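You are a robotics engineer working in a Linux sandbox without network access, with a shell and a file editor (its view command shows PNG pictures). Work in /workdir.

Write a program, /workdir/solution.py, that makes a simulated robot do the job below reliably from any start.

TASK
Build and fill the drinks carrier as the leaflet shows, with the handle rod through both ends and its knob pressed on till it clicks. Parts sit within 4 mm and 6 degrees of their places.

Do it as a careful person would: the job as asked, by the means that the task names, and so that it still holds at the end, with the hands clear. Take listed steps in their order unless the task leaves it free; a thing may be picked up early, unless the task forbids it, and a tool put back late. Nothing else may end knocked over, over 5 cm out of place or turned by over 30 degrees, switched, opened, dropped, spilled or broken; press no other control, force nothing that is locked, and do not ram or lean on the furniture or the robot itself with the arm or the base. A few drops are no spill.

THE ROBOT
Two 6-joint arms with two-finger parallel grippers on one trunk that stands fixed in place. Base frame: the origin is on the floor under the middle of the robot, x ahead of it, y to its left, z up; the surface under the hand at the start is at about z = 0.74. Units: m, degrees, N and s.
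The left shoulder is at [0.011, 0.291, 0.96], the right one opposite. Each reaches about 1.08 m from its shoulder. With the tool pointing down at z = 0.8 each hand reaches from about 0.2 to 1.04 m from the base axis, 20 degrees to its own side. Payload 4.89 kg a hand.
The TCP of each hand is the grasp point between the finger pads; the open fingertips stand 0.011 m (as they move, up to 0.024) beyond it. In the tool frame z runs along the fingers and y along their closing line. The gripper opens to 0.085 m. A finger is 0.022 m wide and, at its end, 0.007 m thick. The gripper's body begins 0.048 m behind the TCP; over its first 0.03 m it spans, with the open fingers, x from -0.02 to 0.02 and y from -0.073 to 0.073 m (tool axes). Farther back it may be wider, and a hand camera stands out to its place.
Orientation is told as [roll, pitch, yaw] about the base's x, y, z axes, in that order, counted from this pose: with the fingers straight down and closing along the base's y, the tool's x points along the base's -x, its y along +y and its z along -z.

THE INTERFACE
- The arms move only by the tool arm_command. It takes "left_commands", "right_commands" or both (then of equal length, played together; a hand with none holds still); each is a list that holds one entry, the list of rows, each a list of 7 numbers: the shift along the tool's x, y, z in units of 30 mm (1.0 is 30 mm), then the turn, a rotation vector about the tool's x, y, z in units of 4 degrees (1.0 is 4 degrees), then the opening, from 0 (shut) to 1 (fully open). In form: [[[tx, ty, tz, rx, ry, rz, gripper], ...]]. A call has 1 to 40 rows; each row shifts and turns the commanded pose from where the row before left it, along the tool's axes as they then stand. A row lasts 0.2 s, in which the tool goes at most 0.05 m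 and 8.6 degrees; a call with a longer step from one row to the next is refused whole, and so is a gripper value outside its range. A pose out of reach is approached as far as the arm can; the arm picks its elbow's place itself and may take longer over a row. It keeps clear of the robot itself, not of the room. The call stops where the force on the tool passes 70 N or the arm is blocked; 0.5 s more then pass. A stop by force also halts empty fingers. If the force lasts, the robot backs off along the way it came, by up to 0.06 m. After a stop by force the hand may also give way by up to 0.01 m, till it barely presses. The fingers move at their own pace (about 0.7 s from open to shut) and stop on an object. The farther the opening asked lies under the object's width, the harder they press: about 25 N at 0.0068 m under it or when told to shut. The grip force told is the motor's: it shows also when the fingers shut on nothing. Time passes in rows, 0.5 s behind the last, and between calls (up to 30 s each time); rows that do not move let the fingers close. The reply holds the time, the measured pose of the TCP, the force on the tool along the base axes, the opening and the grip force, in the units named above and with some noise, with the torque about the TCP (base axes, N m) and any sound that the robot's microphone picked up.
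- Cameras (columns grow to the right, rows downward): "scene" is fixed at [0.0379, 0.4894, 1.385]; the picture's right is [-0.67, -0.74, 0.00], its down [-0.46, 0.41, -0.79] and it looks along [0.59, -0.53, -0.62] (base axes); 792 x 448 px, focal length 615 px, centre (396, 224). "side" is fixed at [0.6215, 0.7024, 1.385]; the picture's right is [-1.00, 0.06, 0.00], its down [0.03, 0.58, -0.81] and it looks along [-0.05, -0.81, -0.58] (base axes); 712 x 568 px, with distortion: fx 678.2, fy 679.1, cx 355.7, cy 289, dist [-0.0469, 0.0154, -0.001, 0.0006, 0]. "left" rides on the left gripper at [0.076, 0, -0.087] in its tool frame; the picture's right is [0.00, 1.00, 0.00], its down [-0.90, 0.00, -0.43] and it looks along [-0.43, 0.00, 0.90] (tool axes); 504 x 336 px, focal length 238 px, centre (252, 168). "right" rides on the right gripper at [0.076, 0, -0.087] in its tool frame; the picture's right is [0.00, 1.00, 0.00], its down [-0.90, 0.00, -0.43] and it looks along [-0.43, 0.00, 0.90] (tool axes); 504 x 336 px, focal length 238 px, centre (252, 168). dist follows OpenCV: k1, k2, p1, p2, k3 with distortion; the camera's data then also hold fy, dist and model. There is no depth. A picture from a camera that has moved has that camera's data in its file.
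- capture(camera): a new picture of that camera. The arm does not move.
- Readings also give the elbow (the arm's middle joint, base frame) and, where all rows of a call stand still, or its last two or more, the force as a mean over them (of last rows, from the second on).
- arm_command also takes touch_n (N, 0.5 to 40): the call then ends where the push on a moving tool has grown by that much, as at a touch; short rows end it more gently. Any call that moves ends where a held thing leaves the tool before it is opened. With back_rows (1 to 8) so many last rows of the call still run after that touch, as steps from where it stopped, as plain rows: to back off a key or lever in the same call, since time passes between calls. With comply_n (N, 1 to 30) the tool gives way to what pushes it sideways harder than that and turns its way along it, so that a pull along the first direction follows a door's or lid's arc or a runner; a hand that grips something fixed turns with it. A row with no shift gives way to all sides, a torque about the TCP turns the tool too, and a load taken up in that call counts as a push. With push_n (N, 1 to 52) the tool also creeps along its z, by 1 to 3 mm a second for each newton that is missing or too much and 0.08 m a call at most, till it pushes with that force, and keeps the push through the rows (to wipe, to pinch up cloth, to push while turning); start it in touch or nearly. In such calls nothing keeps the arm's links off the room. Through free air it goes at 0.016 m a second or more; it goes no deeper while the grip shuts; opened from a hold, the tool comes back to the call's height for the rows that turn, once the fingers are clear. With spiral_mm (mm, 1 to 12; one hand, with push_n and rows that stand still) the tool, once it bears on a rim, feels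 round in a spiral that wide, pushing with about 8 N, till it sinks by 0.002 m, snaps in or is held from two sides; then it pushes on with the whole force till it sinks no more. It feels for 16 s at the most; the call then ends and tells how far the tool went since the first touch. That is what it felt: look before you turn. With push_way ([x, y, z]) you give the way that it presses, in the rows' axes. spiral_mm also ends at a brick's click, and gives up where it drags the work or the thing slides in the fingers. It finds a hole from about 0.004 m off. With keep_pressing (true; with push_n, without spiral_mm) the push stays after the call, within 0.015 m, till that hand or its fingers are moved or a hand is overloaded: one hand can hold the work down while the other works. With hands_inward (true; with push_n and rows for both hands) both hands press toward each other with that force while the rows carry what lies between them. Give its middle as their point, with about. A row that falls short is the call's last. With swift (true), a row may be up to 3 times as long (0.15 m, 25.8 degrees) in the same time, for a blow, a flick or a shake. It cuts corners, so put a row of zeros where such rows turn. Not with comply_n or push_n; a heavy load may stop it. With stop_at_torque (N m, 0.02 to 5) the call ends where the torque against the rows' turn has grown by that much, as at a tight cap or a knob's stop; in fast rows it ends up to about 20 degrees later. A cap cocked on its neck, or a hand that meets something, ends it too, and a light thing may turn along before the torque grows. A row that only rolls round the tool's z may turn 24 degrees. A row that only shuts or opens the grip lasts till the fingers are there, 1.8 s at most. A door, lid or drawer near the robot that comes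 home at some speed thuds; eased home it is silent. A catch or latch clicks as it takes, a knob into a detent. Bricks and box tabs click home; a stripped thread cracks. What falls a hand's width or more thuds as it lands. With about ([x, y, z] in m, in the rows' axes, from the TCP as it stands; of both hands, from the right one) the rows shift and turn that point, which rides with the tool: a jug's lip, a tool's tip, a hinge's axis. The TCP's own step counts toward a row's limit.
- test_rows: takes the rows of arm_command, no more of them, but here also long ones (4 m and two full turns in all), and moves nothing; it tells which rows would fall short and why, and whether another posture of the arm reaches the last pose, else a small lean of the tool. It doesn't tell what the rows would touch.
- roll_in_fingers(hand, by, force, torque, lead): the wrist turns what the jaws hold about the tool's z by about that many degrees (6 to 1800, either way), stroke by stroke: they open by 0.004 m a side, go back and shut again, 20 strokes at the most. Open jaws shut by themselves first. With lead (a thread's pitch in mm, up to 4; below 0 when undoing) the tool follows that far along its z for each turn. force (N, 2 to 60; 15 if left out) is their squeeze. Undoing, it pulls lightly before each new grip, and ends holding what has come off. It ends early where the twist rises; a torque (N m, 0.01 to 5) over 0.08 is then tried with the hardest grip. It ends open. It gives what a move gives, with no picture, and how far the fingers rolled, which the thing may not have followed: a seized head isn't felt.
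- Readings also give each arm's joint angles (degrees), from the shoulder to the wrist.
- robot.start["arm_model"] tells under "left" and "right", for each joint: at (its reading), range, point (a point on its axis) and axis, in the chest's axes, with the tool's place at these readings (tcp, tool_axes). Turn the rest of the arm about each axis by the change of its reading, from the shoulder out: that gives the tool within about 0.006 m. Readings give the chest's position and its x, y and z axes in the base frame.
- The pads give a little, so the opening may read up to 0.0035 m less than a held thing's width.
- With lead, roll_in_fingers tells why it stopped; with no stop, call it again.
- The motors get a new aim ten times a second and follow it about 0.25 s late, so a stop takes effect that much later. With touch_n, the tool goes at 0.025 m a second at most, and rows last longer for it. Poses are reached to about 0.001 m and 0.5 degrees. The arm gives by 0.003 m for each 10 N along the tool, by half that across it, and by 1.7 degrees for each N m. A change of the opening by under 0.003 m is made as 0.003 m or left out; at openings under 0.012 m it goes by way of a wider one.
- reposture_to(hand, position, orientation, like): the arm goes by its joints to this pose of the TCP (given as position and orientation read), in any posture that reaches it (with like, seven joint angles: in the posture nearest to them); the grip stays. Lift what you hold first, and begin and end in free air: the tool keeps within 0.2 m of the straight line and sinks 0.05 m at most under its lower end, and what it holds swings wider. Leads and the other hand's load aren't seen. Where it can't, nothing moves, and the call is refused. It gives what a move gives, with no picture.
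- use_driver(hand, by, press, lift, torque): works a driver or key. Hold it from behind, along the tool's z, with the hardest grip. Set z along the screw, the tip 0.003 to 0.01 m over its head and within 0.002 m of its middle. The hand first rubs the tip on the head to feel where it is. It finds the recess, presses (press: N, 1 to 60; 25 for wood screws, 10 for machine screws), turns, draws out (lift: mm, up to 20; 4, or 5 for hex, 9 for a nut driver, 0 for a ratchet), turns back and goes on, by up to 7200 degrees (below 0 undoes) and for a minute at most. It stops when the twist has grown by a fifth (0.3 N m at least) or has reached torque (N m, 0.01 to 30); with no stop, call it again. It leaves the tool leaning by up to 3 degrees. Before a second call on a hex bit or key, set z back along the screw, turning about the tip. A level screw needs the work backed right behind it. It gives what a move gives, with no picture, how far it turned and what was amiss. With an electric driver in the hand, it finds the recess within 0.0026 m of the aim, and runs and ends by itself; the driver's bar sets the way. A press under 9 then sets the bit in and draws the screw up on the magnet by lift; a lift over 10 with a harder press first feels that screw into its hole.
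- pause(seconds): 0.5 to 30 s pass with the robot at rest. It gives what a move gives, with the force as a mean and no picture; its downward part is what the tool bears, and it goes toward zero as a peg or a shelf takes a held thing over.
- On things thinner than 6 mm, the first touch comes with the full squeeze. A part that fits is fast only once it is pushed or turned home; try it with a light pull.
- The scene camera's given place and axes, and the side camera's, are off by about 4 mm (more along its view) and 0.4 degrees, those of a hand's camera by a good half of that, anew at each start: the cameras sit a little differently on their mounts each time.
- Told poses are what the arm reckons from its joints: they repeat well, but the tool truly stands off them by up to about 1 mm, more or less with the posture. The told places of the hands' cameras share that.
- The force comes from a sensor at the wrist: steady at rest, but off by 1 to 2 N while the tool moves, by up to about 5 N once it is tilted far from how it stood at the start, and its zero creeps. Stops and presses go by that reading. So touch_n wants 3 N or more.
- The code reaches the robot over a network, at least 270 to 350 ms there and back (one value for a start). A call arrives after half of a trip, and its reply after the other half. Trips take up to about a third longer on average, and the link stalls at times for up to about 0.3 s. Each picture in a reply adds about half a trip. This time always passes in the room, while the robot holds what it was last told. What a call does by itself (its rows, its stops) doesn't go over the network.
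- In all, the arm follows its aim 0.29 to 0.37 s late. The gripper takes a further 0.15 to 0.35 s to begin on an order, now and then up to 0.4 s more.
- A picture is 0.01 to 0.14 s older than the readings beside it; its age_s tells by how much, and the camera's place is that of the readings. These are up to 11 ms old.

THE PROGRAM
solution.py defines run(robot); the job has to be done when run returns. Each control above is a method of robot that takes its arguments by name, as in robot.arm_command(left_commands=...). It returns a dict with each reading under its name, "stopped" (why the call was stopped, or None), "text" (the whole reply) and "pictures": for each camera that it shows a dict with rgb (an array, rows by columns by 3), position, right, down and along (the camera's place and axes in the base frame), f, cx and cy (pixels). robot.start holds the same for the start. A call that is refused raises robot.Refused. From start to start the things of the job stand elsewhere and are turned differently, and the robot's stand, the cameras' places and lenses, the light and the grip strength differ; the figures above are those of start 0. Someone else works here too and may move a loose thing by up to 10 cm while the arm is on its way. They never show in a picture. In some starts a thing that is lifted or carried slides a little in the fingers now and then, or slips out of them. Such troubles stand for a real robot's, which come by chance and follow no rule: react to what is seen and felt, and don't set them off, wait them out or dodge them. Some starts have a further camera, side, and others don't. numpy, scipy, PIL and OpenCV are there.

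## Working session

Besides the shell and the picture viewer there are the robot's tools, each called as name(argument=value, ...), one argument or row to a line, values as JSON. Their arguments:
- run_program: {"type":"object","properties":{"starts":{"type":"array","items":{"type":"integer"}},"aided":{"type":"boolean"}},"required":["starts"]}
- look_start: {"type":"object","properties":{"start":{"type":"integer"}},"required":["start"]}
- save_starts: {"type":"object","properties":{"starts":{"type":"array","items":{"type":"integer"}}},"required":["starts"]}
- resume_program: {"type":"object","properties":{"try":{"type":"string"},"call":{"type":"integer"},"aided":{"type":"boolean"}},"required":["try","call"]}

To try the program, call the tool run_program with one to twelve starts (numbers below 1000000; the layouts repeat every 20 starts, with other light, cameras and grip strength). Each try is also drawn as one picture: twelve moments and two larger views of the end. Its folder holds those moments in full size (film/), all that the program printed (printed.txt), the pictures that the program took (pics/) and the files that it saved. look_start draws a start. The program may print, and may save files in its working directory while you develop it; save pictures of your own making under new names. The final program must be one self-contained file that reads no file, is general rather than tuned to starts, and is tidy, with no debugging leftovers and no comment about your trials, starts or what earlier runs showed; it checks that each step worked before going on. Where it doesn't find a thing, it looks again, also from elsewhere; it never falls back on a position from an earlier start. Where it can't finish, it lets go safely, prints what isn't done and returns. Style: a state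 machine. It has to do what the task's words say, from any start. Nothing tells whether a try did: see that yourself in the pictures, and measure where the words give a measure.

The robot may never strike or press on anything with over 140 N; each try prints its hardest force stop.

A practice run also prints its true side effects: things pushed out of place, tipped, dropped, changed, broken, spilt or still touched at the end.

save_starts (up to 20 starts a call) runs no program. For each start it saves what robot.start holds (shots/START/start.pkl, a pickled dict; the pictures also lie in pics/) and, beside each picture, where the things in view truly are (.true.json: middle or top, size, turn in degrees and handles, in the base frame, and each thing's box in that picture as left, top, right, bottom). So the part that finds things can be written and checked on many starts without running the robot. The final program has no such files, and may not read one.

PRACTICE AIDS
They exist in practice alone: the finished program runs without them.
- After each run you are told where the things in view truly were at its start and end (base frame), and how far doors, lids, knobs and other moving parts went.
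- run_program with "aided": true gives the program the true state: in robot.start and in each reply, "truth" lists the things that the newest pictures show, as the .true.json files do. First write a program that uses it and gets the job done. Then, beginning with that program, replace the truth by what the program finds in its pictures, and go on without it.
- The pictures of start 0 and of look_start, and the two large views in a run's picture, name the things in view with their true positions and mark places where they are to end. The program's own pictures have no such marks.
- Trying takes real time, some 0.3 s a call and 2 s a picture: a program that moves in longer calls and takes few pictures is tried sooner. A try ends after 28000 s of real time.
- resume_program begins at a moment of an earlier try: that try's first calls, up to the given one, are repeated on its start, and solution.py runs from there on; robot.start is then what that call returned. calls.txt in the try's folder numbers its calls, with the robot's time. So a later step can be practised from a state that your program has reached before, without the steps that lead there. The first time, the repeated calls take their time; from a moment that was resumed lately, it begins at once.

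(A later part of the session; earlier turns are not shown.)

```bash
cd /workdir/dev; cat p6b_find.py
```

```text
# ---------------------------------------------------------------- finding and following things

OVERVIEW = (0.52, 0.22, 25), (0.45, 0.2, -5)


def standing_trials(middle, half_x, half_y, z, yaw, half_yaw, count=70000):
    """Random upright orientations, and places in an area."""
    x, y, angle = np.random.default_rng(0).uniform(-1, 1, (3, count))
    places = np.column_stack([middle[0] + half_x * x, middle[1] + half_y * y, np.full(count, z)])
    return Rotation.from_rotvec(np.outer(np.radians(yaw + half_yaw * angle), Z)).as_matrix(), places


def fallen_trials(part, spot, scatters, count=300000):
    """Random orientations and places, scattered round a spot, in which a part may have come to lie."""
    random = np.random.default_rng(part.searches)
    tips = Rotation.from_rotvec(random.normal(size=(count, 3)) * random.choice([0.01, 0.12, 0.7], (count, 1)))
    yaws = Rotation.from_rotvec(np.outer(random.uniform(0, 2 * np.pi, count), Z))
    axes = (yaws * tips).as_matrix() @ np.array(part.rests)[random.integers(len(part.rests), size=count)]
    middles = spot + random.normal(size=(count, 3)) * random.choice(scatters, (count, 1))
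    places = middles - axes @ part.shape.bounds.mean(0)
    lifts = random.uniform(size=count) * random.choice([0.011, 0.03, 0.15], count, p=[0.75, 0.15, 0.1])
    places[:, 2] = TABLE + lifts - (axes[:, 2] @ part.shape.vertices[::3].T).min(1)
    on_table = (places[:, 0] > 0.15) & (np.abs(places[:, 1]) < 0.75)
    return axes[on_table], places[on_table]


def rolled(part, at):
    """The same pose of a round part that lies on its side, with its x axis as far down as can be."""
    if not part.shape.profiles or abs(at[2, 2]) > 0.97:
        return at
    return at @ spin(Z, heading(-at[2, :2]))


class Finder(Planner):
    """Finds the things in the hands' pictures, and keeps up with them."""

    def idle(self, near):
        """The empty hands, first the one on that point's side."""
        return sorted((arm for arm in self.arms if not arm.held), key=lambda arm: -arm.side * near[1])

    def overview(self):
        """Pictures of the whole table from above."""
        views = []
        for (x, y, pitch), side in itertools.product(OVERVIEW, (1, -1)):
            arm = self.idle(side * Y)[0]
            self.fingers(arm, FULL_GAP)
            for share in (1, 0.3):
                with contextlib.suppress(Blocked):
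                    self.travel(arm, tool_pose((x, share * y * side, 1.2), 0, pitch))
                    break
            views.append(self.snap(arm))
        return views

    def look_round(self, spot, views, count=3, arms=None):
        """Pictures of a spot on the table, from sides that differ from each other and from those of these views."""
        spot, found = np.array([spot[0], spot[1], TABLE + 0.02]), []
        tools = [looking_at(spot, distance, yaw, pitch, 0.2) for yaw in range(-180, 180, 20)
                 for distance, pitch in ((0.34, 5), (0.34, 25), (0.42, 10))]
        for arm in arms or self.idle(spot):
            if len(found) >= count:
                break
            self.make_way(arm, spot)
            free = [tool for tool in tools if self.free(arm, tool)]
            for _ in range(count - len(found)):
                taken = np.array([unit(view.camera[:3, 3] - spot) for view in views + found] or [Z])
                free.sort(key=lambda tool: (taken @ unit(apply(tool, CAMERA[:3, 3]) - spot)).max() + tool[2, 3])
                found += self.visit(arm, free)
        return found

    def make_way(self, arm, spot):
        """Readies an empty hand to look at a spot."""
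        self.fingers(arm, FULL_GAP)
        with contextlib.suppress(Blocked):
            self.make_room(arm, [tool_pose((np.clip(spot[0], 0.4, 0.7) + dx, spot[1], 1.05)) for dx in (-0.08, 0.08)])

    def put(self, body, at):
        """Sets a body's pose; what is built into the carrier goes with it."""
        body.pose = at
        for part in self.parts:
            if body is self.carrier and part.seat is not None:
                part.pose = None if at is None else at @ part.seat

    def credible(self, body, found, views):
        return found.support > GONE and tint(body, found.pose, views) > 0.45 and self.sits(body, found.pose)

    def find(self, body, views, trials):
        """Looks for an upright body among the trials, and takes its pose if the views show it."""
        guesses = search(body, views, self.known(), *trials, slack(5, 5, 0, 0, 0, 2), 4)
        fits = [fit([about(body, STANDING, at)], views, self.known(), slide=5)[0] for at in guesses]
        fits = [found for found in fits if self.credible(body, found, views)]
        if fits:
            self.put(body, slid(guesses[0], max(fits, key=merit).pose, Z))
            body.spread = STANDING

    def locate(self, guess, views):
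        """The pose of a body that the views must show about where it is guessed to be."""
        for scale in (1, 2.5):
            found = track(guess._replace(spread=guess.spread * scale), views, self.known())
            if found.support > GONE + 0.05 * scale and found.count > 20:
                return found.pose
        raise Trouble(f"the {guess.body.name} is not where it was")

    def follow(self, body, views):
        """Brings the pose of a body that rests somewhere up to date."""
        at = self.locate(about(body, body.spread), views)
        self.put(body, slid(body.pose, at, Z) if body.spread is STANDING else self.rested(body, at))

    def review(self, views, bodies):
        """Forgets those of the loose bodies that the views should show, but do not, and returns them."""
        gone = []
        for body in bodies:
            built_in = body in self.parts and body.seat is not None
            if body.pose is None or built_in or any(arm.held is body for arm in self.arms):
                continue
            seen = fit([about(body, body.spread / 4)], views, self.known())[0]
            if seen.count > 60 and seen.support < FOUND:
                try:
                    self.follow(body, views)
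                except Trouble:
                    body.lose()
                    self.put(body, None)
                    gone.append(body)
        return gone

    def best_way_up(self, part, at, views):
        """The fit near that pose, or that with the part turned over, whichever the views bear out better."""
        middle = pose(part.shape.bounds.mean(0))
        first = track(about(part, LOOSE, at), views, self.known())
        over = fit([about(part, LOOSE, first.pose @ middle @ spin(X, 180) @ inverse(middle))], views, self.known())[0]

        def score(one, rival):
            restful = max(rest[2] @ one.pose[2, :3] for rest in part.rests)
            return distinction(part, one.pose, rival.pose, views, self.known()) + 20 * restful

        return first if score(first, over) > score(over, first) or over.support < 0.8 * first.support else over

    def candidates(self, part, views, spot, scatters):
        """Fits, at different places round a spot, of a part that may lie anyhow; the best first."""
        guesses = search(part, views, self.known(), *fallen_trials(part, spot, scatters), slack(5, 5, 4, 9, 9, 6))
        fits = [self.best_way_up(part, at, views) for at in guesses]
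        likely = part.places + [self.carrier.pose @ seat for seat in part.seats]
        fits += [track(about(part, STANDING, at), views, self.known()) for at in likely]
        kept = []
        for found in sorted(fits, key=merit, reverse=True):
            new = all(np.linalg.norm(part.centre(found.pose) - part.centre(k.pose)) > 0.03 for k in kept)
            if new and self.credible(part, found, views):
                kept.append(found)
        return kept
```

```bash
cd /workdir/dev; cat p7_states.py
```

```text
# ---------------------------------------------------------------- the job

TOLERANCE = 0.004
MOST_TROUBLES, MOST_SEARCHES, MOST_PICKS, MOST_SNAGS = 30, 5, 10, 3
FEELERS = 0.0008 * np.array([[0, 0, 0], [0, 0, 0], Y, -Y, X, -X, 2 * Y, -2 * Y, X + Y, -X - Y, X - Y, Y - X])


class Job(Finder):
    """The state machine: each state does one step, checks it and returns the next state."""

    def __init__(self, robot):
        super().__init__(robot)
        self.part = self.arm = self.hold = self.seat = self.stage = None
        self.panorama, self.close_ups = [], []
        self.calibrated = self.inspected = False
        self.troubles = self.snags = self.jams = 0

    # -------- the held part and its way in

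    def aim_for(self, stop):
        """The tool pose that brings the part to a stop; after jams it is a little to one side."""
        seat = self.carrier.pose @ self.seat @ pose(FEELERS[self.jams % len(FEELERS)])
        return self.part.before(seat, stop) @ inverse(self.arm.grip)

    def shortfall(self):
        return -apply(inverse(self.carrier.pose @ self.seat), self.part.pose[:3, 3]) @ self.part.way

    def held_guess(self):
        return Guess(self.part, self.arm.pose @ inverse(self.hold.tool), HELD, self.arm.pose)

    def see_grip(self, views):
        """Finds how the part sits in the fingers; it can only have slid between the pads."""
        guess = self.held_guess()
        self.part.pose = slid(guess.pose, self.locate(guess, views), self.arm.pose[:3, 1])
        self.arm.grip = inverse(self.arm.pose) @ self.part.pose
        self.hold = self.hold._replace(tool=inverse(self.arm.grip))

    def look(self):
        """Sees, with both hands' cameras, how the held part stands to the carrier."""
        part, arm = self.part, self.arm
        expected = inverse(self.carrier.pose) @ part.pose
        besides = [arm.pose, self.aim_for(part.stops[0]), self.aim_for(SEATED)]
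        self.fingers(self.other(arm), FULL_GAP)
        guesses = [self.held_guess(), about(self.carrier, STANDING)]
        views = self.observe(self.other(arm), guesses, [self.snap(arm)], besides)
        self.follow(self.carrier, views)
        self.see_grip(views)
        held, carrier = fit([self.held_guess(), about(self.carrier, STANDING)], views, self.known())
        seen = inverse(carrier.pose) @ held.pose
        if discrepancy(part, expected, seen) < part.blur:
            seen = expected @ twist(difference(expected, seen) / 2)
        part.pose = self.carrier.pose @ seen
        arm.grip = inverse(arm.pose) @ part.pose

    def take(self, pick):
        """Shuts the fingers on the part, and checks that they hold it."""
        arm, grip = pick
        self.fingers(arm, 0)
        if not -0.004 < arm.gap - grip.width < 0.0025:
            raise Trouble(f"the fingers missed the {self.part.name}")
        self.arm, self.hold = pick
        arm.held, arm.grip = self.part, inverse(grip.tool)

    def let_go(self, arm, by_way_of=None):
        """Opens the fingers a little, if they press on something, and lifts the hand clear."""
        arm.held = None
        if arm.opening == 0 and arm.gap > 0.0015:
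            enough = arm.gap < self.hold.opening - 0.004
            self.fingers(arm, self.hold.opening if enough else min(FULL_GAP, arm.gap + 0.01))
        if by_way_of is not None:
            self.move(arm, by_way_of, 0.012)
        self.rise(arm)

    def back_up(self, stage):
        """Takes the part back along its way in, from stop to stop."""
        for self.stage in range(self.stage, stage - 1, -1):
            self.move(self.arm, self.aim_for(self.part.stops[self.stage]), 0.006)

    def back_out(self):
        if self.stage is not None:
            self.back_up(0)
        self.stage = None

    def measure(self, part, views):
        """Sees how far a part that is built in stands from its seat, and returns its pose."""
        self.follow(self.carrier, views)
        guess = about(part, SETTLED, self.locate(about(part, SETTLED), views))
        found, carrier = fit([guess, about(self.carrier, STANDING)], views, self.known())
        part.error = discrepancy(part, found.pose, carrier.pose @ part.seat)
        return found.pose

    def sits_well(self, part):
        """The rod may stand out a little till the knob draws it home."""
        allowed = 0.8 * TOLERANCE + 0.001 * part.reseats
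        return part.error < allowed + 0.004 * (part is self.rod and self.knob.seat is None)

    # -------- states

    def survey(self):
        """Finds the boards, the carrier and the leaflet, and the parts that stand in their places."""
        views = self.panorama = self.overview()
        self.review(views, self.furniture + self.parts)
        areas = {self.handle_board: ((0.5, 0.25), 0.22, 0.24, TABLE, 0, 30),
                 self.knob_board: ((0.5, -0.25), 0.22, 0.24, TABLE, 0, 30),
                 self.carrier: ((0.5, 0), 0.22, 0.27, TABLE, heading(self.carrier.last[:3, 0]), 90),
                 self.leaflet: ((0.7, 0.15), 0.2, 0.35, TABLE, 0, 30)}
        homes = {self.short: (self.knob_board, upright(0.11, 0, BOARD_TOP + DIVIDER_HEIGHT / 2, 90)),
                 self.long: (self.handle_board, upright(0.11, 0, BOARD_TOP + DIVIDER_HEIGHT / 2, 90)),
                 self.rod: (self.handle_board, lying(-0.1, 0.078, 0.031, -90)),
                 self.knob: (self.knob_board, lying(-0.1, 0.041, 0.031, 90))}
        for body in self.furniture:
            if body.pose is not None:
                continue
            self.find(body, views, standing_trials(*areas[body]))
            if body.pose is None:
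                self.find(body, views + self.look_round(areas[body][0], views), standing_trials(*areas[body]))
            if body.pose is None:
                raise Trouble(f"the {body.name} is not to be seen")
            for part, (board, home) in homes.items():
                if board is body and not part.places:
                    part.pose, part.spread = board.pose @ home, STANDING
        self.site = (self.handle_board.pose + self.knob_board.pose)[:2, 3] / 2
        for part in self.bottles:
            if part.pose is None:
                self.find(part, views, standing_trials((0.5, 0), 0.3, 0.58, TABLE + BOARD_TOP, 0, 0, 30000))
        return self.choose if self.calibrated else self.calibrate

    def calibrate(self):
        """Each hand looks at the carrier from around it, to learn how its camera sits and how the arms differ."""
        for arm in self.arms:
            tools = [looking_at(self.carrier.middle, distance, yaw * arm.side, pitch, 0.15)
                     for yaw, pitch, distance in ((-110, 20, 0.26), (-20, -8, 0.27), (70, 20, 0.26), (0, 12, 0.34))]
            self.make_room(arm, tools)
            views = [view for tool in tools for view in self.visit(arm, [tool])]
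            views += self.look_round(self.carrier.middle, views, 3 - len(views), [arm])
            at = fit([about(self.carrier, STANDING)], views, self.known(), slide=14, calibrate=True)[0].pose
            guess = about(self.carrier, slack(10, 10, 1, 0.1, 0.1, 5), at)
            at = fit([guess], views, self.known(), calibrate=True)[0].pose
            if arm is self.arms[0]:
                self.put(self.carrier, slid(self.carrier.pose, at, Z))
            offset = (self.carrier.pose - at)[:3, 3]
            supports = [fit([about(self.carrier, POSTURE_SLACK, at)], [v], self.known())[0].support for v in views]
            if min(supports) < GONE or np.mean(supports) < FOUND or np.linalg.norm(offset) > 0.005:
                arm.mount = np.eye(4)
                raise Trouble("the pictures do not agree on where the carrier stands")
            arm.camera_offset += offset
            arm.tool_offset += offset + np.mean([(v.told - v.tool @ CAMERA)[:3, 3] for v in views], axis=0)
            arm.aim = arm.pose
        self.calibrated = True
        return self.choose

    def choose(self):
        """First what is in the hand, then what is lost, then the leaflet's next part."""
        if any(arm.held for arm in self.arms):
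            return self.carry if self.snags < MOST_SNAGS else self.put_down
        lost, loose = [p for p in self.parts if p.pose is None], [p for p in self.parts if p.seat is None]
        if not loose:
            return self.finish
        self.part = (lost or loose)[0]
        if self.part in (self.rod, self.knob) and not lost and not self.inspected:
            return self.inspect
        if self.part.searches >= MOST_SEARCHES or self.part.picks >= MOST_PICKS:
            return self.give_up
        return self.seek if lost else self.fetch

    def seek(self):
        """Looks for a part that is not where it was: first near there, then farther and from other places."""
        part = self.part
        spot = part.middle + turn(Z, 100 * part.searches) @ X * 0.15 * (part.searches > 1)
        scatters = (0.02, 0.06, 0.15) if part.searches == 0 else (0.06, 0.2, 0.4)
        part.searches += 1
        views = self.panorama + self.look_round(spot, self.panorama if part.searches > 1 else [])
        for rough in self.candidates(part, views, part.middle, scatters)[:3]:
            part.pose = rough.pose
            try:
                arm = self.idle(part.middle)[0]
                self.make_way(arm, part.middle)
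                closer = self.observe(arm, [about(part, LOOSE)])
            finally:
                part.pose = None
            for found in self.candidates(part, closer + views[-3:], part.centre(rough.pose), (0.004, 0.012))[:1]:
                if found.support > FOUND + 0.025 * (2 - part.searches):
                    part.pose, part.spread, part.searches = rolled(part, self.rested(part, found.pose)), LOOSE, 0
                    return self.choose
        raise Trouble(f"the {part.name} is not to be seen")

    def fetch(self):
        """Has a close look at the part and at what stands round it."""
        part = self.part
        part.picks += 1
        pick = self.plan_pick(part)
        arm = pick.arm if pick else self.idle(part.middle)[0]
        self.make_way(arm, part.middle)
        self.close_ups = self.observe(arm, [about(part, part.spread)], most=1 if part.spread is STANDING else 2)
        near = [b for b in self.furniture + self.parts if np.linalg.norm(b.middle - part.middle) < 0.2]
        for body in self.review(self.close_ups, [part] if self.panorama else [part] + near):
            raise Trouble(f"the {body.name} is not where it was")
        self.follow(part, self.close_ups)
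        return self.grasp

    def grasp(self):
        part, self.panorama = self.part, []
        pick = self.plan_pick(part)
        if pick is None:
            return self.push
        arm, grip = pick
        tool, self.hold = part.pose @ grip.tool, grip
        part.missed.append(tool)
        self.fingers(arm, grip.opening)
        self.make_room(arm, [tool, shifted(backed(tool, grip, 0.05), Z * max(0.03, OVERHEAD - 0.02 - tool[2, 3]))])
        self.travel(arm, backed(tool, grip, 0.04))
        try:
            self.follow(part, [self.snap(arm)] + self.close_ups)
            tool = part.pose @ grip.tool
            self.settle(arm, backed(tool, grip, 0.035))
            if self.feel(arm, tool, 0.003):
                raise Trouble(f"the fingers met something at the {part.name}")
            self.take(pick)
        except Trouble:
            part.lose()
            if grip.slanted:
                self.let_go(arm, backed(tool, grip, 0.04))
            raise
        part.missed.pop()
        self.snags = self.jams = 0
        self.seat = self.entered(part)
        if self.seat is not None:
            self.stage = max(k for k, stop in enumerate(part.stops) if k == 0 or stop.back > self.shortfall())
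            return self.retreat
        part.places.append(part.pose)
        self.move(arm, backed(tool, grip, 0.04), 0.008)
        return self.carry

    def push(self):
        """Pushes a part that no grip suits to where one does."""
        part, plan = self.part, self.plan_push(self.part)
        if plan is None:
            part.lose()
            raise Trouble(f"no grip suits the {part.name}")
        arm, tool, shift = plan
        self.fingers(arm, 0)
        self.make_room(arm, [shifted(tool, up * Z + k * shift) for up in (0, 0.15) for k in (0, 1)])
        self.travel(arm, shifted(tool, 0.04 * Z))
        if not self.feel(arm, tool, 0.002):
            self.feel(arm, shifted(tool, shift), 0.004, 7)
            part.pose = shifted(part.pose, (arm.pose - tool)[:3, 3])
            self.move(arm, shifted(arm.pose, -0.003 * unit(shift)))
        part.lose()
        self.rise(arm)
        return self.survey

    def hand_over(self):
        """Passes the part, in the air, to the other hand, in a grip that can seat it."""
        part, giver, taker = self.part, self.arm, self.other(self.arm)
        self.fingers(taker, FULL_GAP)
        for looked in (False, True):
            meeting = self.plan_meeting(part, Pick(giver, self.hold))
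            if meeting is None:
                return self.put_down
            (_, grip), at = meeting
            self.travel(giver, at @ self.hold.tool)
            if not looked:
                self.see_grip(self.observe(taker, [self.held_guess()], [self.snap(giver)]))
        given, back = self.hold, pose(-0.09 * Z)
        self.fingers(taker, grip.opening)
        self.travel(taker, part.pose @ grip.tool @ back)
        self.see_grip([self.snap(giver), self.snap(taker)])
        if not hands_clear(self.hold, grip):
            raise Trouble(f"the {part.name} has slid too far to be taken over")
        leaving, opening = taker, grip.opening
        try:
            self.settle(taker, part.pose @ grip.tool @ pose(-0.045 * Z))
            if self.feel(taker, part.pose @ grip.tool, 0.003):
                raise Trouble(f"the fingers met something while taking over the {part.name}")
            self.take(Pick(taker, grip))
            leaving, opening, giver.held = giver, given.opening, None
        finally:
            self.fingers(leaving, opening)
            self.move(leaving, leaving.aim @ back, 0.01)
        return self.carry

    def carry(self):
        self.seat = self.seating(self.arm, self.part, self.hold)[1]
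        if self.seat is None:
            return self.hand_over
        tools = [self.aim_for(stop) for stop in self.part.stops + [SEATED]]
        self.make_room(self.arm, tools)
        self.travel(self.arm, tools[0])
        self.stage = 0
        return self.align

    def align(self):
        """Looks and corrects till the part is at its stop."""
        part, arm = self.part, self.arm
        stop = part.stops[self.stage]
        for _ in range(4):
            if stop.within:
                self.look()
            tools = [self.aim_for(s) for s in part.stops[self.stage:] + [SEATED]]
            if min(self.clearance(arm, tool, self.hold.opening, [part]) for tool in tools) < -0.0015:
                raise Trouble(f"the {part.name} is held so that the hand would not fit")
            self.make_room(arm, tools)
            miss = discrepancy(part, part.pose, tools[0] @ arm.grip)
            self.settle(arm, tools[0])
            if not stop.within or miss < stop.within:
                break
        if stop is not part.stops[-1]:
            return self.advance
        return self.back_rod if part is self.knob else self.insert

    def advance(self):
        if self.feel(self.arm, self.aim_for(self.part.stops[self.stage + 1]), 0.004):
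            return self.retreat
        self.stage += 1
        return self.align

    def insert(self):
        """Goes on till the part bears on the carrier's floor, or the rod's head is at the carrier's end."""
        self.feel(self.arm, self.aim_for(SEATED if self.part is self.rod else Stop(-0.006, 0, None)), 0.002)
        if abs(self.shortfall()) > 0.0025:
            self.look()
        return self.release if self.shortfall() < 0.0025 else self.retreat

    def retreat(self):
        """The part is not home: goes back to the last stop with a look."""
        self.jams += 1
        if self.jams % 4 == 0:
            raise Trouble(f"the {self.part.name} sticks {1000 * self.shortfall():.0f} mm short of its seat")
        self.back_up(max(k for k, stop in enumerate(self.part.stops[:self.stage + 1]) if stop.within))
        return self.align

    def back_rod(self):
        """The free hand sets its shut fingers against the rod's head."""
        arm = self.other(self.arm)
        tool = self.backing(arm, [self.arm.pose, self.aim_for(SEATED)])[1]
        if tool is None:
            raise Trouble("no hand can get behind the rod")
        self.fingers(arm, 0)
        away = shifted(tool, -0.02 * self.rod.pose[:3, 2])
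        self.travel(arm, away)
        self.settle(arm, away)
        self.feel(arm, tool, 0.001)
        return self.press

    def press(self):
        """Both hands press toward each other till the knob clicks."""
        arm, backer, axis = self.arm, self.other(self.arm), self.rod.pose[:3, 2]
        self.feel(arm, self.aim_for(SEATED), 0.001)
        self.heard = ""
        for _ in range(16):
            self.play({arm: [shifted(arm.aim, -0.001 * axis)] * 3, backer: [shifted(backer.aim, 0.0005 * axis)] * 3})
            clicked = "snap" in self.heard or "click" in self.heard
            if clicked or arm.force @ axis > 35:
                break
        self.play({a: [shifted(a.pose, k * 0.001 * axis)] * 2 for a, k in ((arm, 1), (backer, -1))})
        self.move(backer, shifted(backer.aim, -0.015 * axis))
        if clicked:
            self.part.seat, arm.held = self.seat, None
        self.rise(backer)
        return self.release if clicked else self.put_down if self.jams else self.retreat

    def release(self):
        self.part.seat, self.stage = self.seat, None
        self.let_go(self.arm)
        return self.verify

    def verify(self):
        """Sees that the part sits in its place; if not, it is to be taken again."""
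        part, views = self.part, []
        for arm in self.idle(self.arm.side * Y):
            self.make_way(arm, part.middle)
            views = self.observe(arm, [about(part, SETTLED), about(self.carrier, STANDING)], views)
            try:
                at = self.measure(part, views)
            except Trouble:
                at = None
            if at is not None and self.sits_well(part):
                return self.choose
        if at is None:
            self.follow(self.carrier, views)
            part.lose()
            raise Trouble(f"the {part.name} is not in its seat")
        seat, part.seat, part.spread = part.seat, None, LOOSE
        part.pose, part.reseats = at, part.reseats + 1
        if part is self.knob or self.plan_pick(part) is None:
            part.seat = seat
        return self.choose

    def inspect(self):
        """Sees that the bottles still sit well before the rod bars the way, and the rod before the knob goes on."""
        views, self.inspected = self.look_round(self.carrier.middle, [], 2), True
        for self.part in self.bottles if self.rod.seat is None else [self.rod]:
            with contextlib.suppress(Trouble):
                self.measure(self.part, views)
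                if self.sits_well(self.part):
                    continue
            return self.verify
        return self.choose

    def put_down(self):
        """Sets the part down, to take it anew."""
        part, arm, self.inspected = self.part, self.arm, False
        self.back_out()
        for tool in self.ways_down(part, Pick(arm, self.hold)):
            with contextlib.suppress(Blocked):
                self.travel(arm, withdrawn(tool, 0.04))
                self.feel(arm, withdrawn(tool, -0.02), 0.002)
                part.lose()
                self.let_go(arm)
                return self.survey
        raise Trouble(f"there is no place to put the {part.name}")

    def recover(self):
        """Gets the hands out into free air, to take stock."""
        self.troubles += 1
        self.snags += 1
        self.inspected = False
        if self.troubles > MOST_TROUBLES:
            return self.give_up
        for arm in self.idle(Y):
            self.let_go(arm)
        if any(arm.held for arm in self.arms):
            self.back_out()
        self.stage = None
        return self.survey

    def give_up(self):
        """Puts down what is held, if need be straight below the hand."""
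        for arm in self.arms:
            with contextlib.suppress(Trouble):
                if arm.held:
                    self.put_down()
            with contextlib.suppress(Trouble):
                if arm.held:
                    height = OVERHEAD - TABLE + self.headroom(arm, arm.pose)
                    self.feel(arm, shifted(arm.pose, -(height + 0.02) * Z), 0.003)
            with contextlib.suppress(Trouble):
                self.let_go(arm)
        return self.finish

    def finish(self):
        for arm in sorted(self.arms, key=lambda a: -a.side * a.pose[1, 3]):
            with contextlib.suppress(Trouble):
                self.travel(arm, self.rests(arm)[0])
        undone = [f"{p.name} not built in" if p.seat is None else f"{p.name} {1000 * p.error:.0f} mm off its place"
                  for p in self.parts if p.seat is None or p.error > TOLERANCE]
        print("Not done: " + "; ".join(undone) + "." if undone else "The carrier is built and filled.")


def run(robot):
    job = Job(robot)
    state = job.survey
    while state:
        try:
            state = state()
        except Exception as trouble:
            print(f"{state.__name__}: {trouble}")
            state = {job.give_up: job.finish, job.finish: None}.get(state, job.recover)
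```

```bash
cd /workdir/dev; cat p3_vision.py
```

```text
# ---------------------------------------------------------------- seeing

COLOURS = {"wood": (30, 13, 0.26, 0.08), "dark wood": (28, 13, 0.26, 0.08), "red": (2, 11, 0.5, 0.33),
           "yellow": (51, 11, 0.5, 0.3), "print": (25, 30, 0.14, 0.08)}
DIRECTIONS = 8
FOUND, GONE = 0.62, 0.45


class Body:
    """A thing of the job: its model, and its pose as last seen or, while it is held, as the hand carries it."""

    def __init__(self, name, shape, colour="wood"):
        self.name, self.shape, self.colour = name, shape, colour
        self.pose, self.spread = None, STANDING
        self.last = pose((0.5, 0, TABLE))

    def centre(self, at):
        return apply(at, self.shape.bounds.mean(0))

    @property
    def middle(self):
        return self.centre(self.last if self.pose is None else self.pose)

    def lose(self):
        """Keeps only where it was last."""
        if self.pose is not None:
            self.pose, self.last = None, self.pose


class Sight:
    """What a hand's camera can see while the tools stand at the given poses."""

    def __init__(self, arm, tools):
        self.arm, self.told, self.correction = arm, tools[arm] @ CAMERA, np.eye(4)
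        self.hands = [(hand_shape(round(1000 * a.gap), a is not arm), tool) for a, tool in tools.items()]
        self.links = np.vstack([link_points(a.posture(tool)[2][a is arm:]) for a, tool in tools.items()])

    @property
    def camera(self):
        return self.told @ self.arm.mount @ self.correction

    def project(self, points):
        q = apply(inverse(self.camera), points)
        return q[..., :2] / np.maximum(q[..., 2:], 1e-3) * self.arm.focal + self.arm.centre

    def shows(self, points, bodies):
        """Which of the points lie in the picture, hidden neither by the robot nor by the bodies."""
        eye, pixels = self.camera[:3, 3], self.project(points)
        shown = ((pixels > 3) & (pixels < self.arm.size - 4)).all(1)
        blocks = [(shape, at, 0.0015) for shape, at in self.hands] + [(b.shape, b.pose, 0.0002) for b in bodies]
        for shape, at, grown in blocks:
            back = inverse(at)
            shown[shown] = ~shape.hides(apply(back, eye), apply(back, points[shown]), grown)
        rays, centres = points - eye, self.links[:, :3] - eye
        along = np.clip(rays @ centres.T / (rays ** 2).sum(1)[:, None], 0, 1)
        return shown & (np.linalg.norm(rays[:, None] * along[..., None] - centres, axis=2) > self.links[:, 3]).all(1)

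    def edges_of(self, body, at, bodies):
        """The visible edge points of a body at that pose, their pixels and the edges' normals in the picture."""
        eye = apply(inverse(at), self.camera[:3, 3])
        points, tangents = body.shape.outline(eye)
        keep = ~body.shape.hides(eye, points, -0.0004)
        keep[keep] = self.shows(apply(at, points[keep]), [b for b in bodies if b is not body])
        points, ends = apply(at, points[keep]), apply(at, points[keep] + 1e-4 * tangents[keep])
        pixels = self.project(points)
        return points, pixels, unit(self.project(ends) - pixels)[:, ::-1] * [1, -1]

    def pulls(self, points, normals):
        """By how many pixels each edge moves along its normal for each metre that its point moves."""
        q = apply(inverse(self.camera), points)
        pull = np.column_stack([normals, -(normals * q[:, :2]).sum(1) / q[:, 2]]) * self.arm.focal / q[:, 2:]
        return pull @ self.camera[:3, :3].T

    def information(self, guesses, bodies, loose):
        """What the picture can tell about the guessed poses; if loose, the camera's own place is uncertain too."""
        rows = []
        for i, guess in enumerate(guesses):
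            points, _, normals = self.edges_of(guess.body, guess.pose, bodies)
            pulls = self.pulls(points, normals)
            rows.append(np.hstack([leverage(guess.frame, points, pulls) * (k == i) for k in range(len(guesses))]
                                  + [leverage(self.camera, points, pulls) * loose]))
        h = np.vstack(rows).T @ np.vstack(rows)
        return h[:-6, :-6] - h[:-6, -6:] @ np.linalg.solve(h[-6:, -6:] + np.diag(POSTURE_SLACK ** -2), h[-6:, :-6])


def leverage(frame, points, pulls):
    """The same for shifts along a frame's axes and turns about them."""
    pulls = pulls @ frame[:3, :3]
    return np.hstack([pulls, np.cross(apply(inverse(frame), points), pulls)])


class View(Sight):
    """A picture from a hand's camera."""

    def __init__(self, picture, arm, arms):
        super().__init__(arm, {a: a.pose for a in arms})
        axes = np.stack([picture[key] for key in ("right", "down", "along")], 1)
        self.told = pose(picture["position"] + arm.camera_offset, Rotation.from_matrix(axes).as_matrix())
        self.tool, self.rgb, self._colours = arm.pose, picture["rgb"], {}
        gain = np.clip(160 / (np.percentile(self.rgb.max(2), 70) + 1), 0.8, 2)
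        smooth = cv2.GaussianBlur((self.rgb * gain).astype(np.float32), (0, 0), 0.6)
        self.slopes = [cv2.Sobel(smooth, -1, 1, 0) / 8, cv2.Sobel(smooth, -1, 0, 1) / 8]

    def slide(self, pixels, normals, reach):
        """The shift in the picture, of up to `reach` pixels, that lays these edges best on those it shows."""
        shifts = corners(range(-reach, reach + 1), range(-reach, reach + 1), (0,))[:, :2]
        at = np.clip(pixels + shifts[:, None] + 0.5, 0, self.arm.size - 1).astype(np.intp)
        scores = self.edge_maps[direction(normals), at[..., 1], at[..., 0]].mean(1)
        return shifts[np.argmax(scores - 0.05 * (shifts ** 2).sum(1) / reach ** 2)]

    def match(self, pixels, normals, reach):
        """How far along each normal the best edge lies, and how much it counts (0 to 1)."""
        steps = np.arange(-reach - 0.5, reach + 0.51, 0.5)
        slope = 0
        for aside in (-1.5, 0, 1.5):
            starts = pixels + aside * normals[:, ::-1] * [1, -1]
            where = (starts[:, None] + normals[:, None] * steps[:, None]).astype(np.float32)
            for picture, part in zip(self.slopes, normals.T):
                slope = slope + cv2.remap(picture, where, None, cv2.INTER_CUBIC) * part[:, None, None] / 3
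        g = np.linalg.norm(slope, axis=2)
        inner = g[:, 1:-1]
        peaks = (inner > g[:, :-2]) * (inner >= g[:, 2:])
        worth = peaks * inner / (inner + 8) * np.exp(-0.5 * (steps[1:-1] / reach) ** 2)
        row, k = np.arange(len(g)), worth.argmax(1) + 1
        before, peak, after = g[row, k - 1], g[row, k], g[row, k + 1]
        offset = steps[k] + np.clip(0.25 * (before - after) / np.minimum(before - 2 * peak + after, -1e-6), -0.5, 0.5)
        return offset, np.clip((peak - 2) / 10, 0, 1) * (worth.max(1) > 0)

    def silhouette(self, things):
        """1 for the pixels that these shapes, each with its pose, cover."""
        covered = np.zeros(self.rgb.shape[:2], np.uint8)
        for shape, at in things:
            for hull in shape.hulls:
                points = apply(at, hull.points)
                if apply(inverse(self.camera), points)[:, 2].min() > 0.005:
                    cv2.fillConvexPoly(covered, cv2.convexHull(self.project(points).round().astype(np.int32)), 1)
        return covered

    def clear(self):
        """1 for the pixels that the hands leave free."""
        free = 1 - self.silhouette(self.hands)
        free[[0, -1]] = free[:, [0, -1]] = 0
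        return cv2.erode(free, np.ones((7, 7), np.uint8)).astype(np.float32)

    def colour(self, name):
        """How much each pixel has that colour (0 to 1). Dark wood is told by being redder than most wood in view."""
        if name not in self._colours:
            hue, width, saturation, value = COLOURS[name]
            smooth = cv2.GaussianBlur(self.rgb, (0, 0), 1).astype(np.float32) / 255
            h, s, v = cv2.split(cv2.cvtColor(smooth, cv2.COLOR_RGB2HSV))
            ramps = [(width - np.abs(wrap(h - hue))) / 6, (s - saturation) / 0.1, (v - value) / 0.08]
            if name == "dark wood":
                wood = np.append(h[self.colour("wood") > 0.5], np.full(3000, 35))
                ramps.append((np.percentile(wood, 70) - 4.5 - h) / 4)
            self._colours[name] = np.prod([np.clip(r + 0.5, 0, 1) for r in ramps], axis=0)
        return self._colours[name]

    def edge_maps(self):
        """For each direction, how well an edge across it shows near each pixel; below 0 where none does."""
        gx, gy = self.slopes
        maps = []
        for a in np.arange(DIRECTIONS, dtype=np.float32) * np.pi / DIRECTIONS:
            across = np.linalg.norm(gx * np.cos(a) + gy * np.sin(a), axis=2)
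            along = np.linalg.norm(gy * np.cos(a) - gx * np.sin(a), axis=2)
            net = np.maximum(across - 1.5 * along - 1, 0)
            maps.append((cv2.GaussianBlur(cv2.dilate(net / (net + 6), np.ones((3, 3))), (0, 0), 1) - 0.25) * self.clear)
        return np.array(maps)

    def evidence(self, colour, bodies):
        """The edge maps and a map of the colour, both without what these bodies account for."""
        def covered(some):
            return cv2.dilate(self.silhouette([(b.shape, b.pose) for b in some]), np.ones((5, 5), np.uint8))

        taken = np.repeat(covered([b for b in bodies if "wood" not in b.colour])[None], DIRECTIONS, 0)
        for body in bodies:
            points, pixels, normals = self.edges_of(body, body.pose, bodies)
            reach = 0.6 * body.shape.spacing * self.arm.focal / np.linalg.norm(points - self.camera[:3, 3], axis=1)
            strokes = pixels[:, None] + (reach[:, None] * normals[:, ::-1] * [1, -1])[:, None] * [[-1], [1]]
            for k, mask in enumerate(taken):
                near = (direction(normals) - k + 1) % DIRECTIONS < 3
                cv2.polylines(mask, strokes[near].round().astype(np.int32), False, 1, 5)
        paint = (self.colour(colour) - 0.45) * self.clear
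        alike = covered([b for b in bodies if colour in b.colour or "wood" not in b.colour])
        return np.minimum(self.edge_maps, 1 - taken), np.minimum(paint, 1 - 0.9 * alike)

    def lookup(self, points):
        """Rows and columns of the points' pixels, held to the picture's border."""
        pixels = np.clip(self.project(points) + 0.5, 0, self.arm.size - 1).astype(np.intp)
        return pixels[..., 1], pixels[..., 0]

    def scores(self, shape, axes, places, edges, paint):
        """How well the maps bear out each of many poses of a shape."""
        back = inverse(self.camera)
        axes, places = (back[:3, :3] @ axes).astype(np.float32), apply(back, places).astype(np.float32)[..., None]

        def pixels(q):
            depth = np.maximum(q[:, 2], 1e-3)
            u, v = (q[:, k] / depth * self.arm.focal + float(self.arm.centre[k] + 0.5) for k in (0, 1))
            return np.clip(v, 0, paint.shape[0] - 1).astype(np.intp), np.clip(u, 0, paint.shape[1] - 1).astype(np.intp)

        directions, points, tangents = shape.aspects
        to_eye = -(places[..., 0] + axes @ shape.bounds.mean(0))[:, None] @ axes
        aspect = (to_eye[:, 0] @ directions.T).argmax(1)
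        q, t = axes @ points[aspect] + places, axes @ tangents[aspect]
        slant = np.arctan2(q[:, 0] * t[:, 2] - t[:, 0] * q[:, 2], t[:, 1] * q[:, 2] - q[:, 1] * t[:, 2])
        bins = np.round(slant * (DIRECTIONS / np.pi)).astype(np.intp) % DIRECTIONS
        return edges[(bins, *pixels(q))].mean(1) + 0.4 * paint[pixels(axes @ shape.marks.T + places)].mean(1)


def direction(normals):
    return np.round(np.arctan2(normals[:, 1], normals[:, 0]) * DIRECTIONS / np.pi).astype(int) % DIRECTIONS


def slack(x, y, z, roll, pitch, yaw):
    """How far a pose may be off: along three axes in mm, and about them in degrees."""
    return np.array([x / 1000, y / 1000, z / 1000, *np.radians([roll, pitch, yaw])])


Guess = collections.namedtuple("Guess", "body pose spread frame")
Fit = collections.namedtuple("Fit", "pose support count")
STANDING = slack(10, 10, 0.4, 0.1, 0.1, 5)
LOOSE = slack(4, 4, 4, 5, 5, 5)
SETTLED = slack(3, 3, 0.4, 0.4, 0.4, 2)
HELD = slack(8, 0.4, 8, 0.15, 8, 0.15)
MOUNT_SLACK = slack(3, 3, 3, 0.3, 0.3, 0.3)
POSTURE_SLACK = slack(0.5, 0.5, 0.5, 0.06, 0.06, 0.06)


def about(body, spread, at=None):
    """The guess that a body is about there, with the spread along the base's axes."""
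    at = body.pose if at is None else at
    return Guess(body, at, spread, pose(body.centre(at)))


def discrepancy(body, a, b):
    """How far the body's landmarks lie apart, at the most, between two poses."""
    return np.linalg.norm(apply(a, body.shape.landmarks) - apply(b, body.shape.landmarks), axis=1).max()


def search(body, views, bodies, axes, places, jitter, count=8):
    """The likeliest distinct poses of a body, bred from trial orientations and places by changes of about `jitter`."""
    random, middle = np.random.default_rng(0), body.shape.bounds.mean(0)
    maps = [view.evidence(body.colour, bodies) for view in views]
    for kept, young, width in ((2500, 12, 1), (600, 30, 0.6), (150, 60, 0.35), (80, 60, 0.2), (count, 0, 0)):
        scores = np.concatenate([sum(view.scores(body.shape, axes[i:i + 2000], places[i:i + 2000], *both)
                                     for view, both in zip(views, maps)) for i in range(0, len(axes), 2000)])
        order = np.argsort(-scores)
        extents = axes * np.ptp(body.shape.landmarks, axis=0) @ axes.transpose(0, 2, 1) / 2
        spots = np.hstack([places + axes @ middle, extents[:, *np.triu_indices(3)]])
        best = order[np.sort(np.unique(np.round(spots[order] / 0.01), axis=0, return_index=True)[1])]
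        if not young:
            break
        parents = np.repeat(best[:kept], young)
        changes = random.normal(0, width, (len(parents), 6)) * jitter * (np.arange(len(parents)) % young > 0)[:, None]
        middles = places[parents] + axes[parents] @ middle + changes[:, :3]
        axes = Rotation.from_rotvec(changes[:, 3:]).as_matrix() @ axes[parents]
        places = middles - axes @ middle
    found = []
    for k in best[:500]:
        if scores[k] > 0 and len(found) < count and all(np.abs(spots[k] - spots[i]).max() > 0.01 for i in found):
            found.append(k)
    return [pose(places[k], axes[k]) for k in found]


def fit(guesses, views, bodies, slide=0, calibrate=False):
    """Moves guessed poses till the models' edges lie on those in the pictures, and returns a Fit for each.

    All cameras but the first may be a little off. With calibrate, they are all off alike, and the arm's mount is
    set right. The support is the share of the visible edges that were found.
    """
    groups = [views] if calibrate else [[view] for view in views[1:]]
    spreads = [guess.spread for guess in guesses] + [MOUNT_SLACK if calibrate else POSTURE_SLACK] * len(groups)
    stiffness, x = np.concatenate(spreads) ** -2, np.zeros(6 * len(spreads))
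    poses = [guess.pose for guess in guesses]
    for reach in (4, 4, 3, 2, 1.5):
        found = [np.zeros((0, len(x) + 4))]
        for view, (i, guess) in itertools.product(views, enumerate(guesses)):
            points, pixels, normals = view.edges_of(guess.body, poses[i], bodies)
            if len(points) >= 8:
                shift = view.slide(pixels, normals, slide) if slide else np.zeros(2)
                pulls = view.pulls(points, normals)
                found.append(np.column_stack(
                    [leverage(guess.frame, points, pulls) * (k == i) for k in range(len(guesses))]
                    + [leverage(view.camera, points, -pulls) * (view in group) for group in groups]
                    + [*view.match(pixels + shift, normals, reach), normals @ shift, np.full(len(points), i)]))
        rows, (left, weights, shifts, owners) = np.vstack(found)[:, :-4], np.vstack(found)[:, -4:].T
        misses, slide = left + shifts, 0
        for _ in range(6):
            w = weights / (1 + (left / (reach / 4)) ** 2) ** 1.5
            normal = rows.T @ (rows * w[:, None]) + np.diag(stiffness)
            step = np.linalg.solve(normal, rows.T @ (w * misses) - stiffness * x)
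            left = misses - rows @ step
        x = x + step
        changes = [twist(six) for six in x.reshape(-1, 6)]
        poses = [guess.frame @ change @ inverse(guess.frame) @ guess.pose for guess, change in zip(guesses, changes)]
        for group, change in zip(groups, changes[len(guesses):]):
            for view in group:
                view.correction = change
    if calibrate:
        views[0].arm.mount = views[0].arm.mount @ views[0].correction
    for view in views:
        view.correction = np.eye(4)
    supports = [agreement(left, weights)[owners == i] for i in range(len(poses))]
    return [Fit(at, support.sum() / max(1, len(support)), len(support)) for at, support in zip(poses, supports)]


def agreement(offsets, weights):
    return np.sqrt(weights) * np.exp(-0.5 * (offsets / 0.8) ** 2)


def tint(body, at, views):
    """How much of its colour a body at that pose shows (0 to 1), in the view that shows most."""
    marks = apply(at, body.shape.marks)
    return max((view.colour(body.colour) * view.clear)[view.lookup(marks)].mean() for view in views)


def merit(found):
    return found.support * found.count ** 0.25


def distinction(body, at, rival, views, bodies):
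    """How well the pictures bear out those edges of a body at one pose that it would not have at a rival pose."""
    total = 0
    for view in views:
        points, pixels, normals = view.edges_of(body, at, bodies)
        shared = apply(rival, body.shape.outline(apply(inverse(rival), view.camera[:3, 3]))[0])
        own = np.linalg.norm(points[:, None] - shared, axis=2).min(1) > body.shape.spacing
        if own.any():
            total += (agreement(*view.match(pixels[own], normals[own], 1.5)) - GONE).sum()
    return total


def nudges(guess, views, bodies):
    """Poses within twice the spread of the guess, found by trial, that lay the model's edges well on the pictures'."""
    random, (body, at, spread, frame) = np.random.default_rng(0), guess
    seen = []
    for view in views:
        points, _, normals = view.edges_of(body, at, bodies)
        some = slice(None, None, len(points) // 100 + 1)
        seen.append((view, apply(inverse(frame), points[some]), direction(normals[some])))
    count = max(1, sum(len(points) for _, points, _ in seen))
    trials = random.uniform(-2, 2, (2500, 6))
    for width in (0.2, 0.08, 0):
        moves = trials * spread
        turns = Rotation.from_rotvec(moves[:, 3:]).as_matrix()
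        scores = -0.004 * (trials ** 2).sum(1)
        for view, points, directions in seen:
            rows, columns = view.lookup(apply(frame, points @ turns.transpose(0, 2, 1) + moves[:, None, :3]))
            scores += view.edge_maps[directions, rows, columns].sum(1) / count
        trials = trials[np.argsort(-scores)]
        if width:
            trials = np.repeat(trials[:25], 40, axis=0) + random.normal(0, width, (1000, 6))
    found = [at]
    for trial in trials[:200]:
        nudged = frame @ twist(trial * spread) @ inverse(frame) @ at
        if len(found) < 4 and all(discrepancy(body, nudged, other) > 0.002 for other in found):
            found.append(nudged)
    return found


def track(guess, views, bodies):
    """The best fit in the neighbourhood of a guess."""
    fits = [fit([guess._replace(pose=at)], views, bodies)[0] for at in nudges(guess, views, bodies)]
    return max(fits, key=lambda found: merit(found) * (1.02 if found is fits[0] else 1))
```

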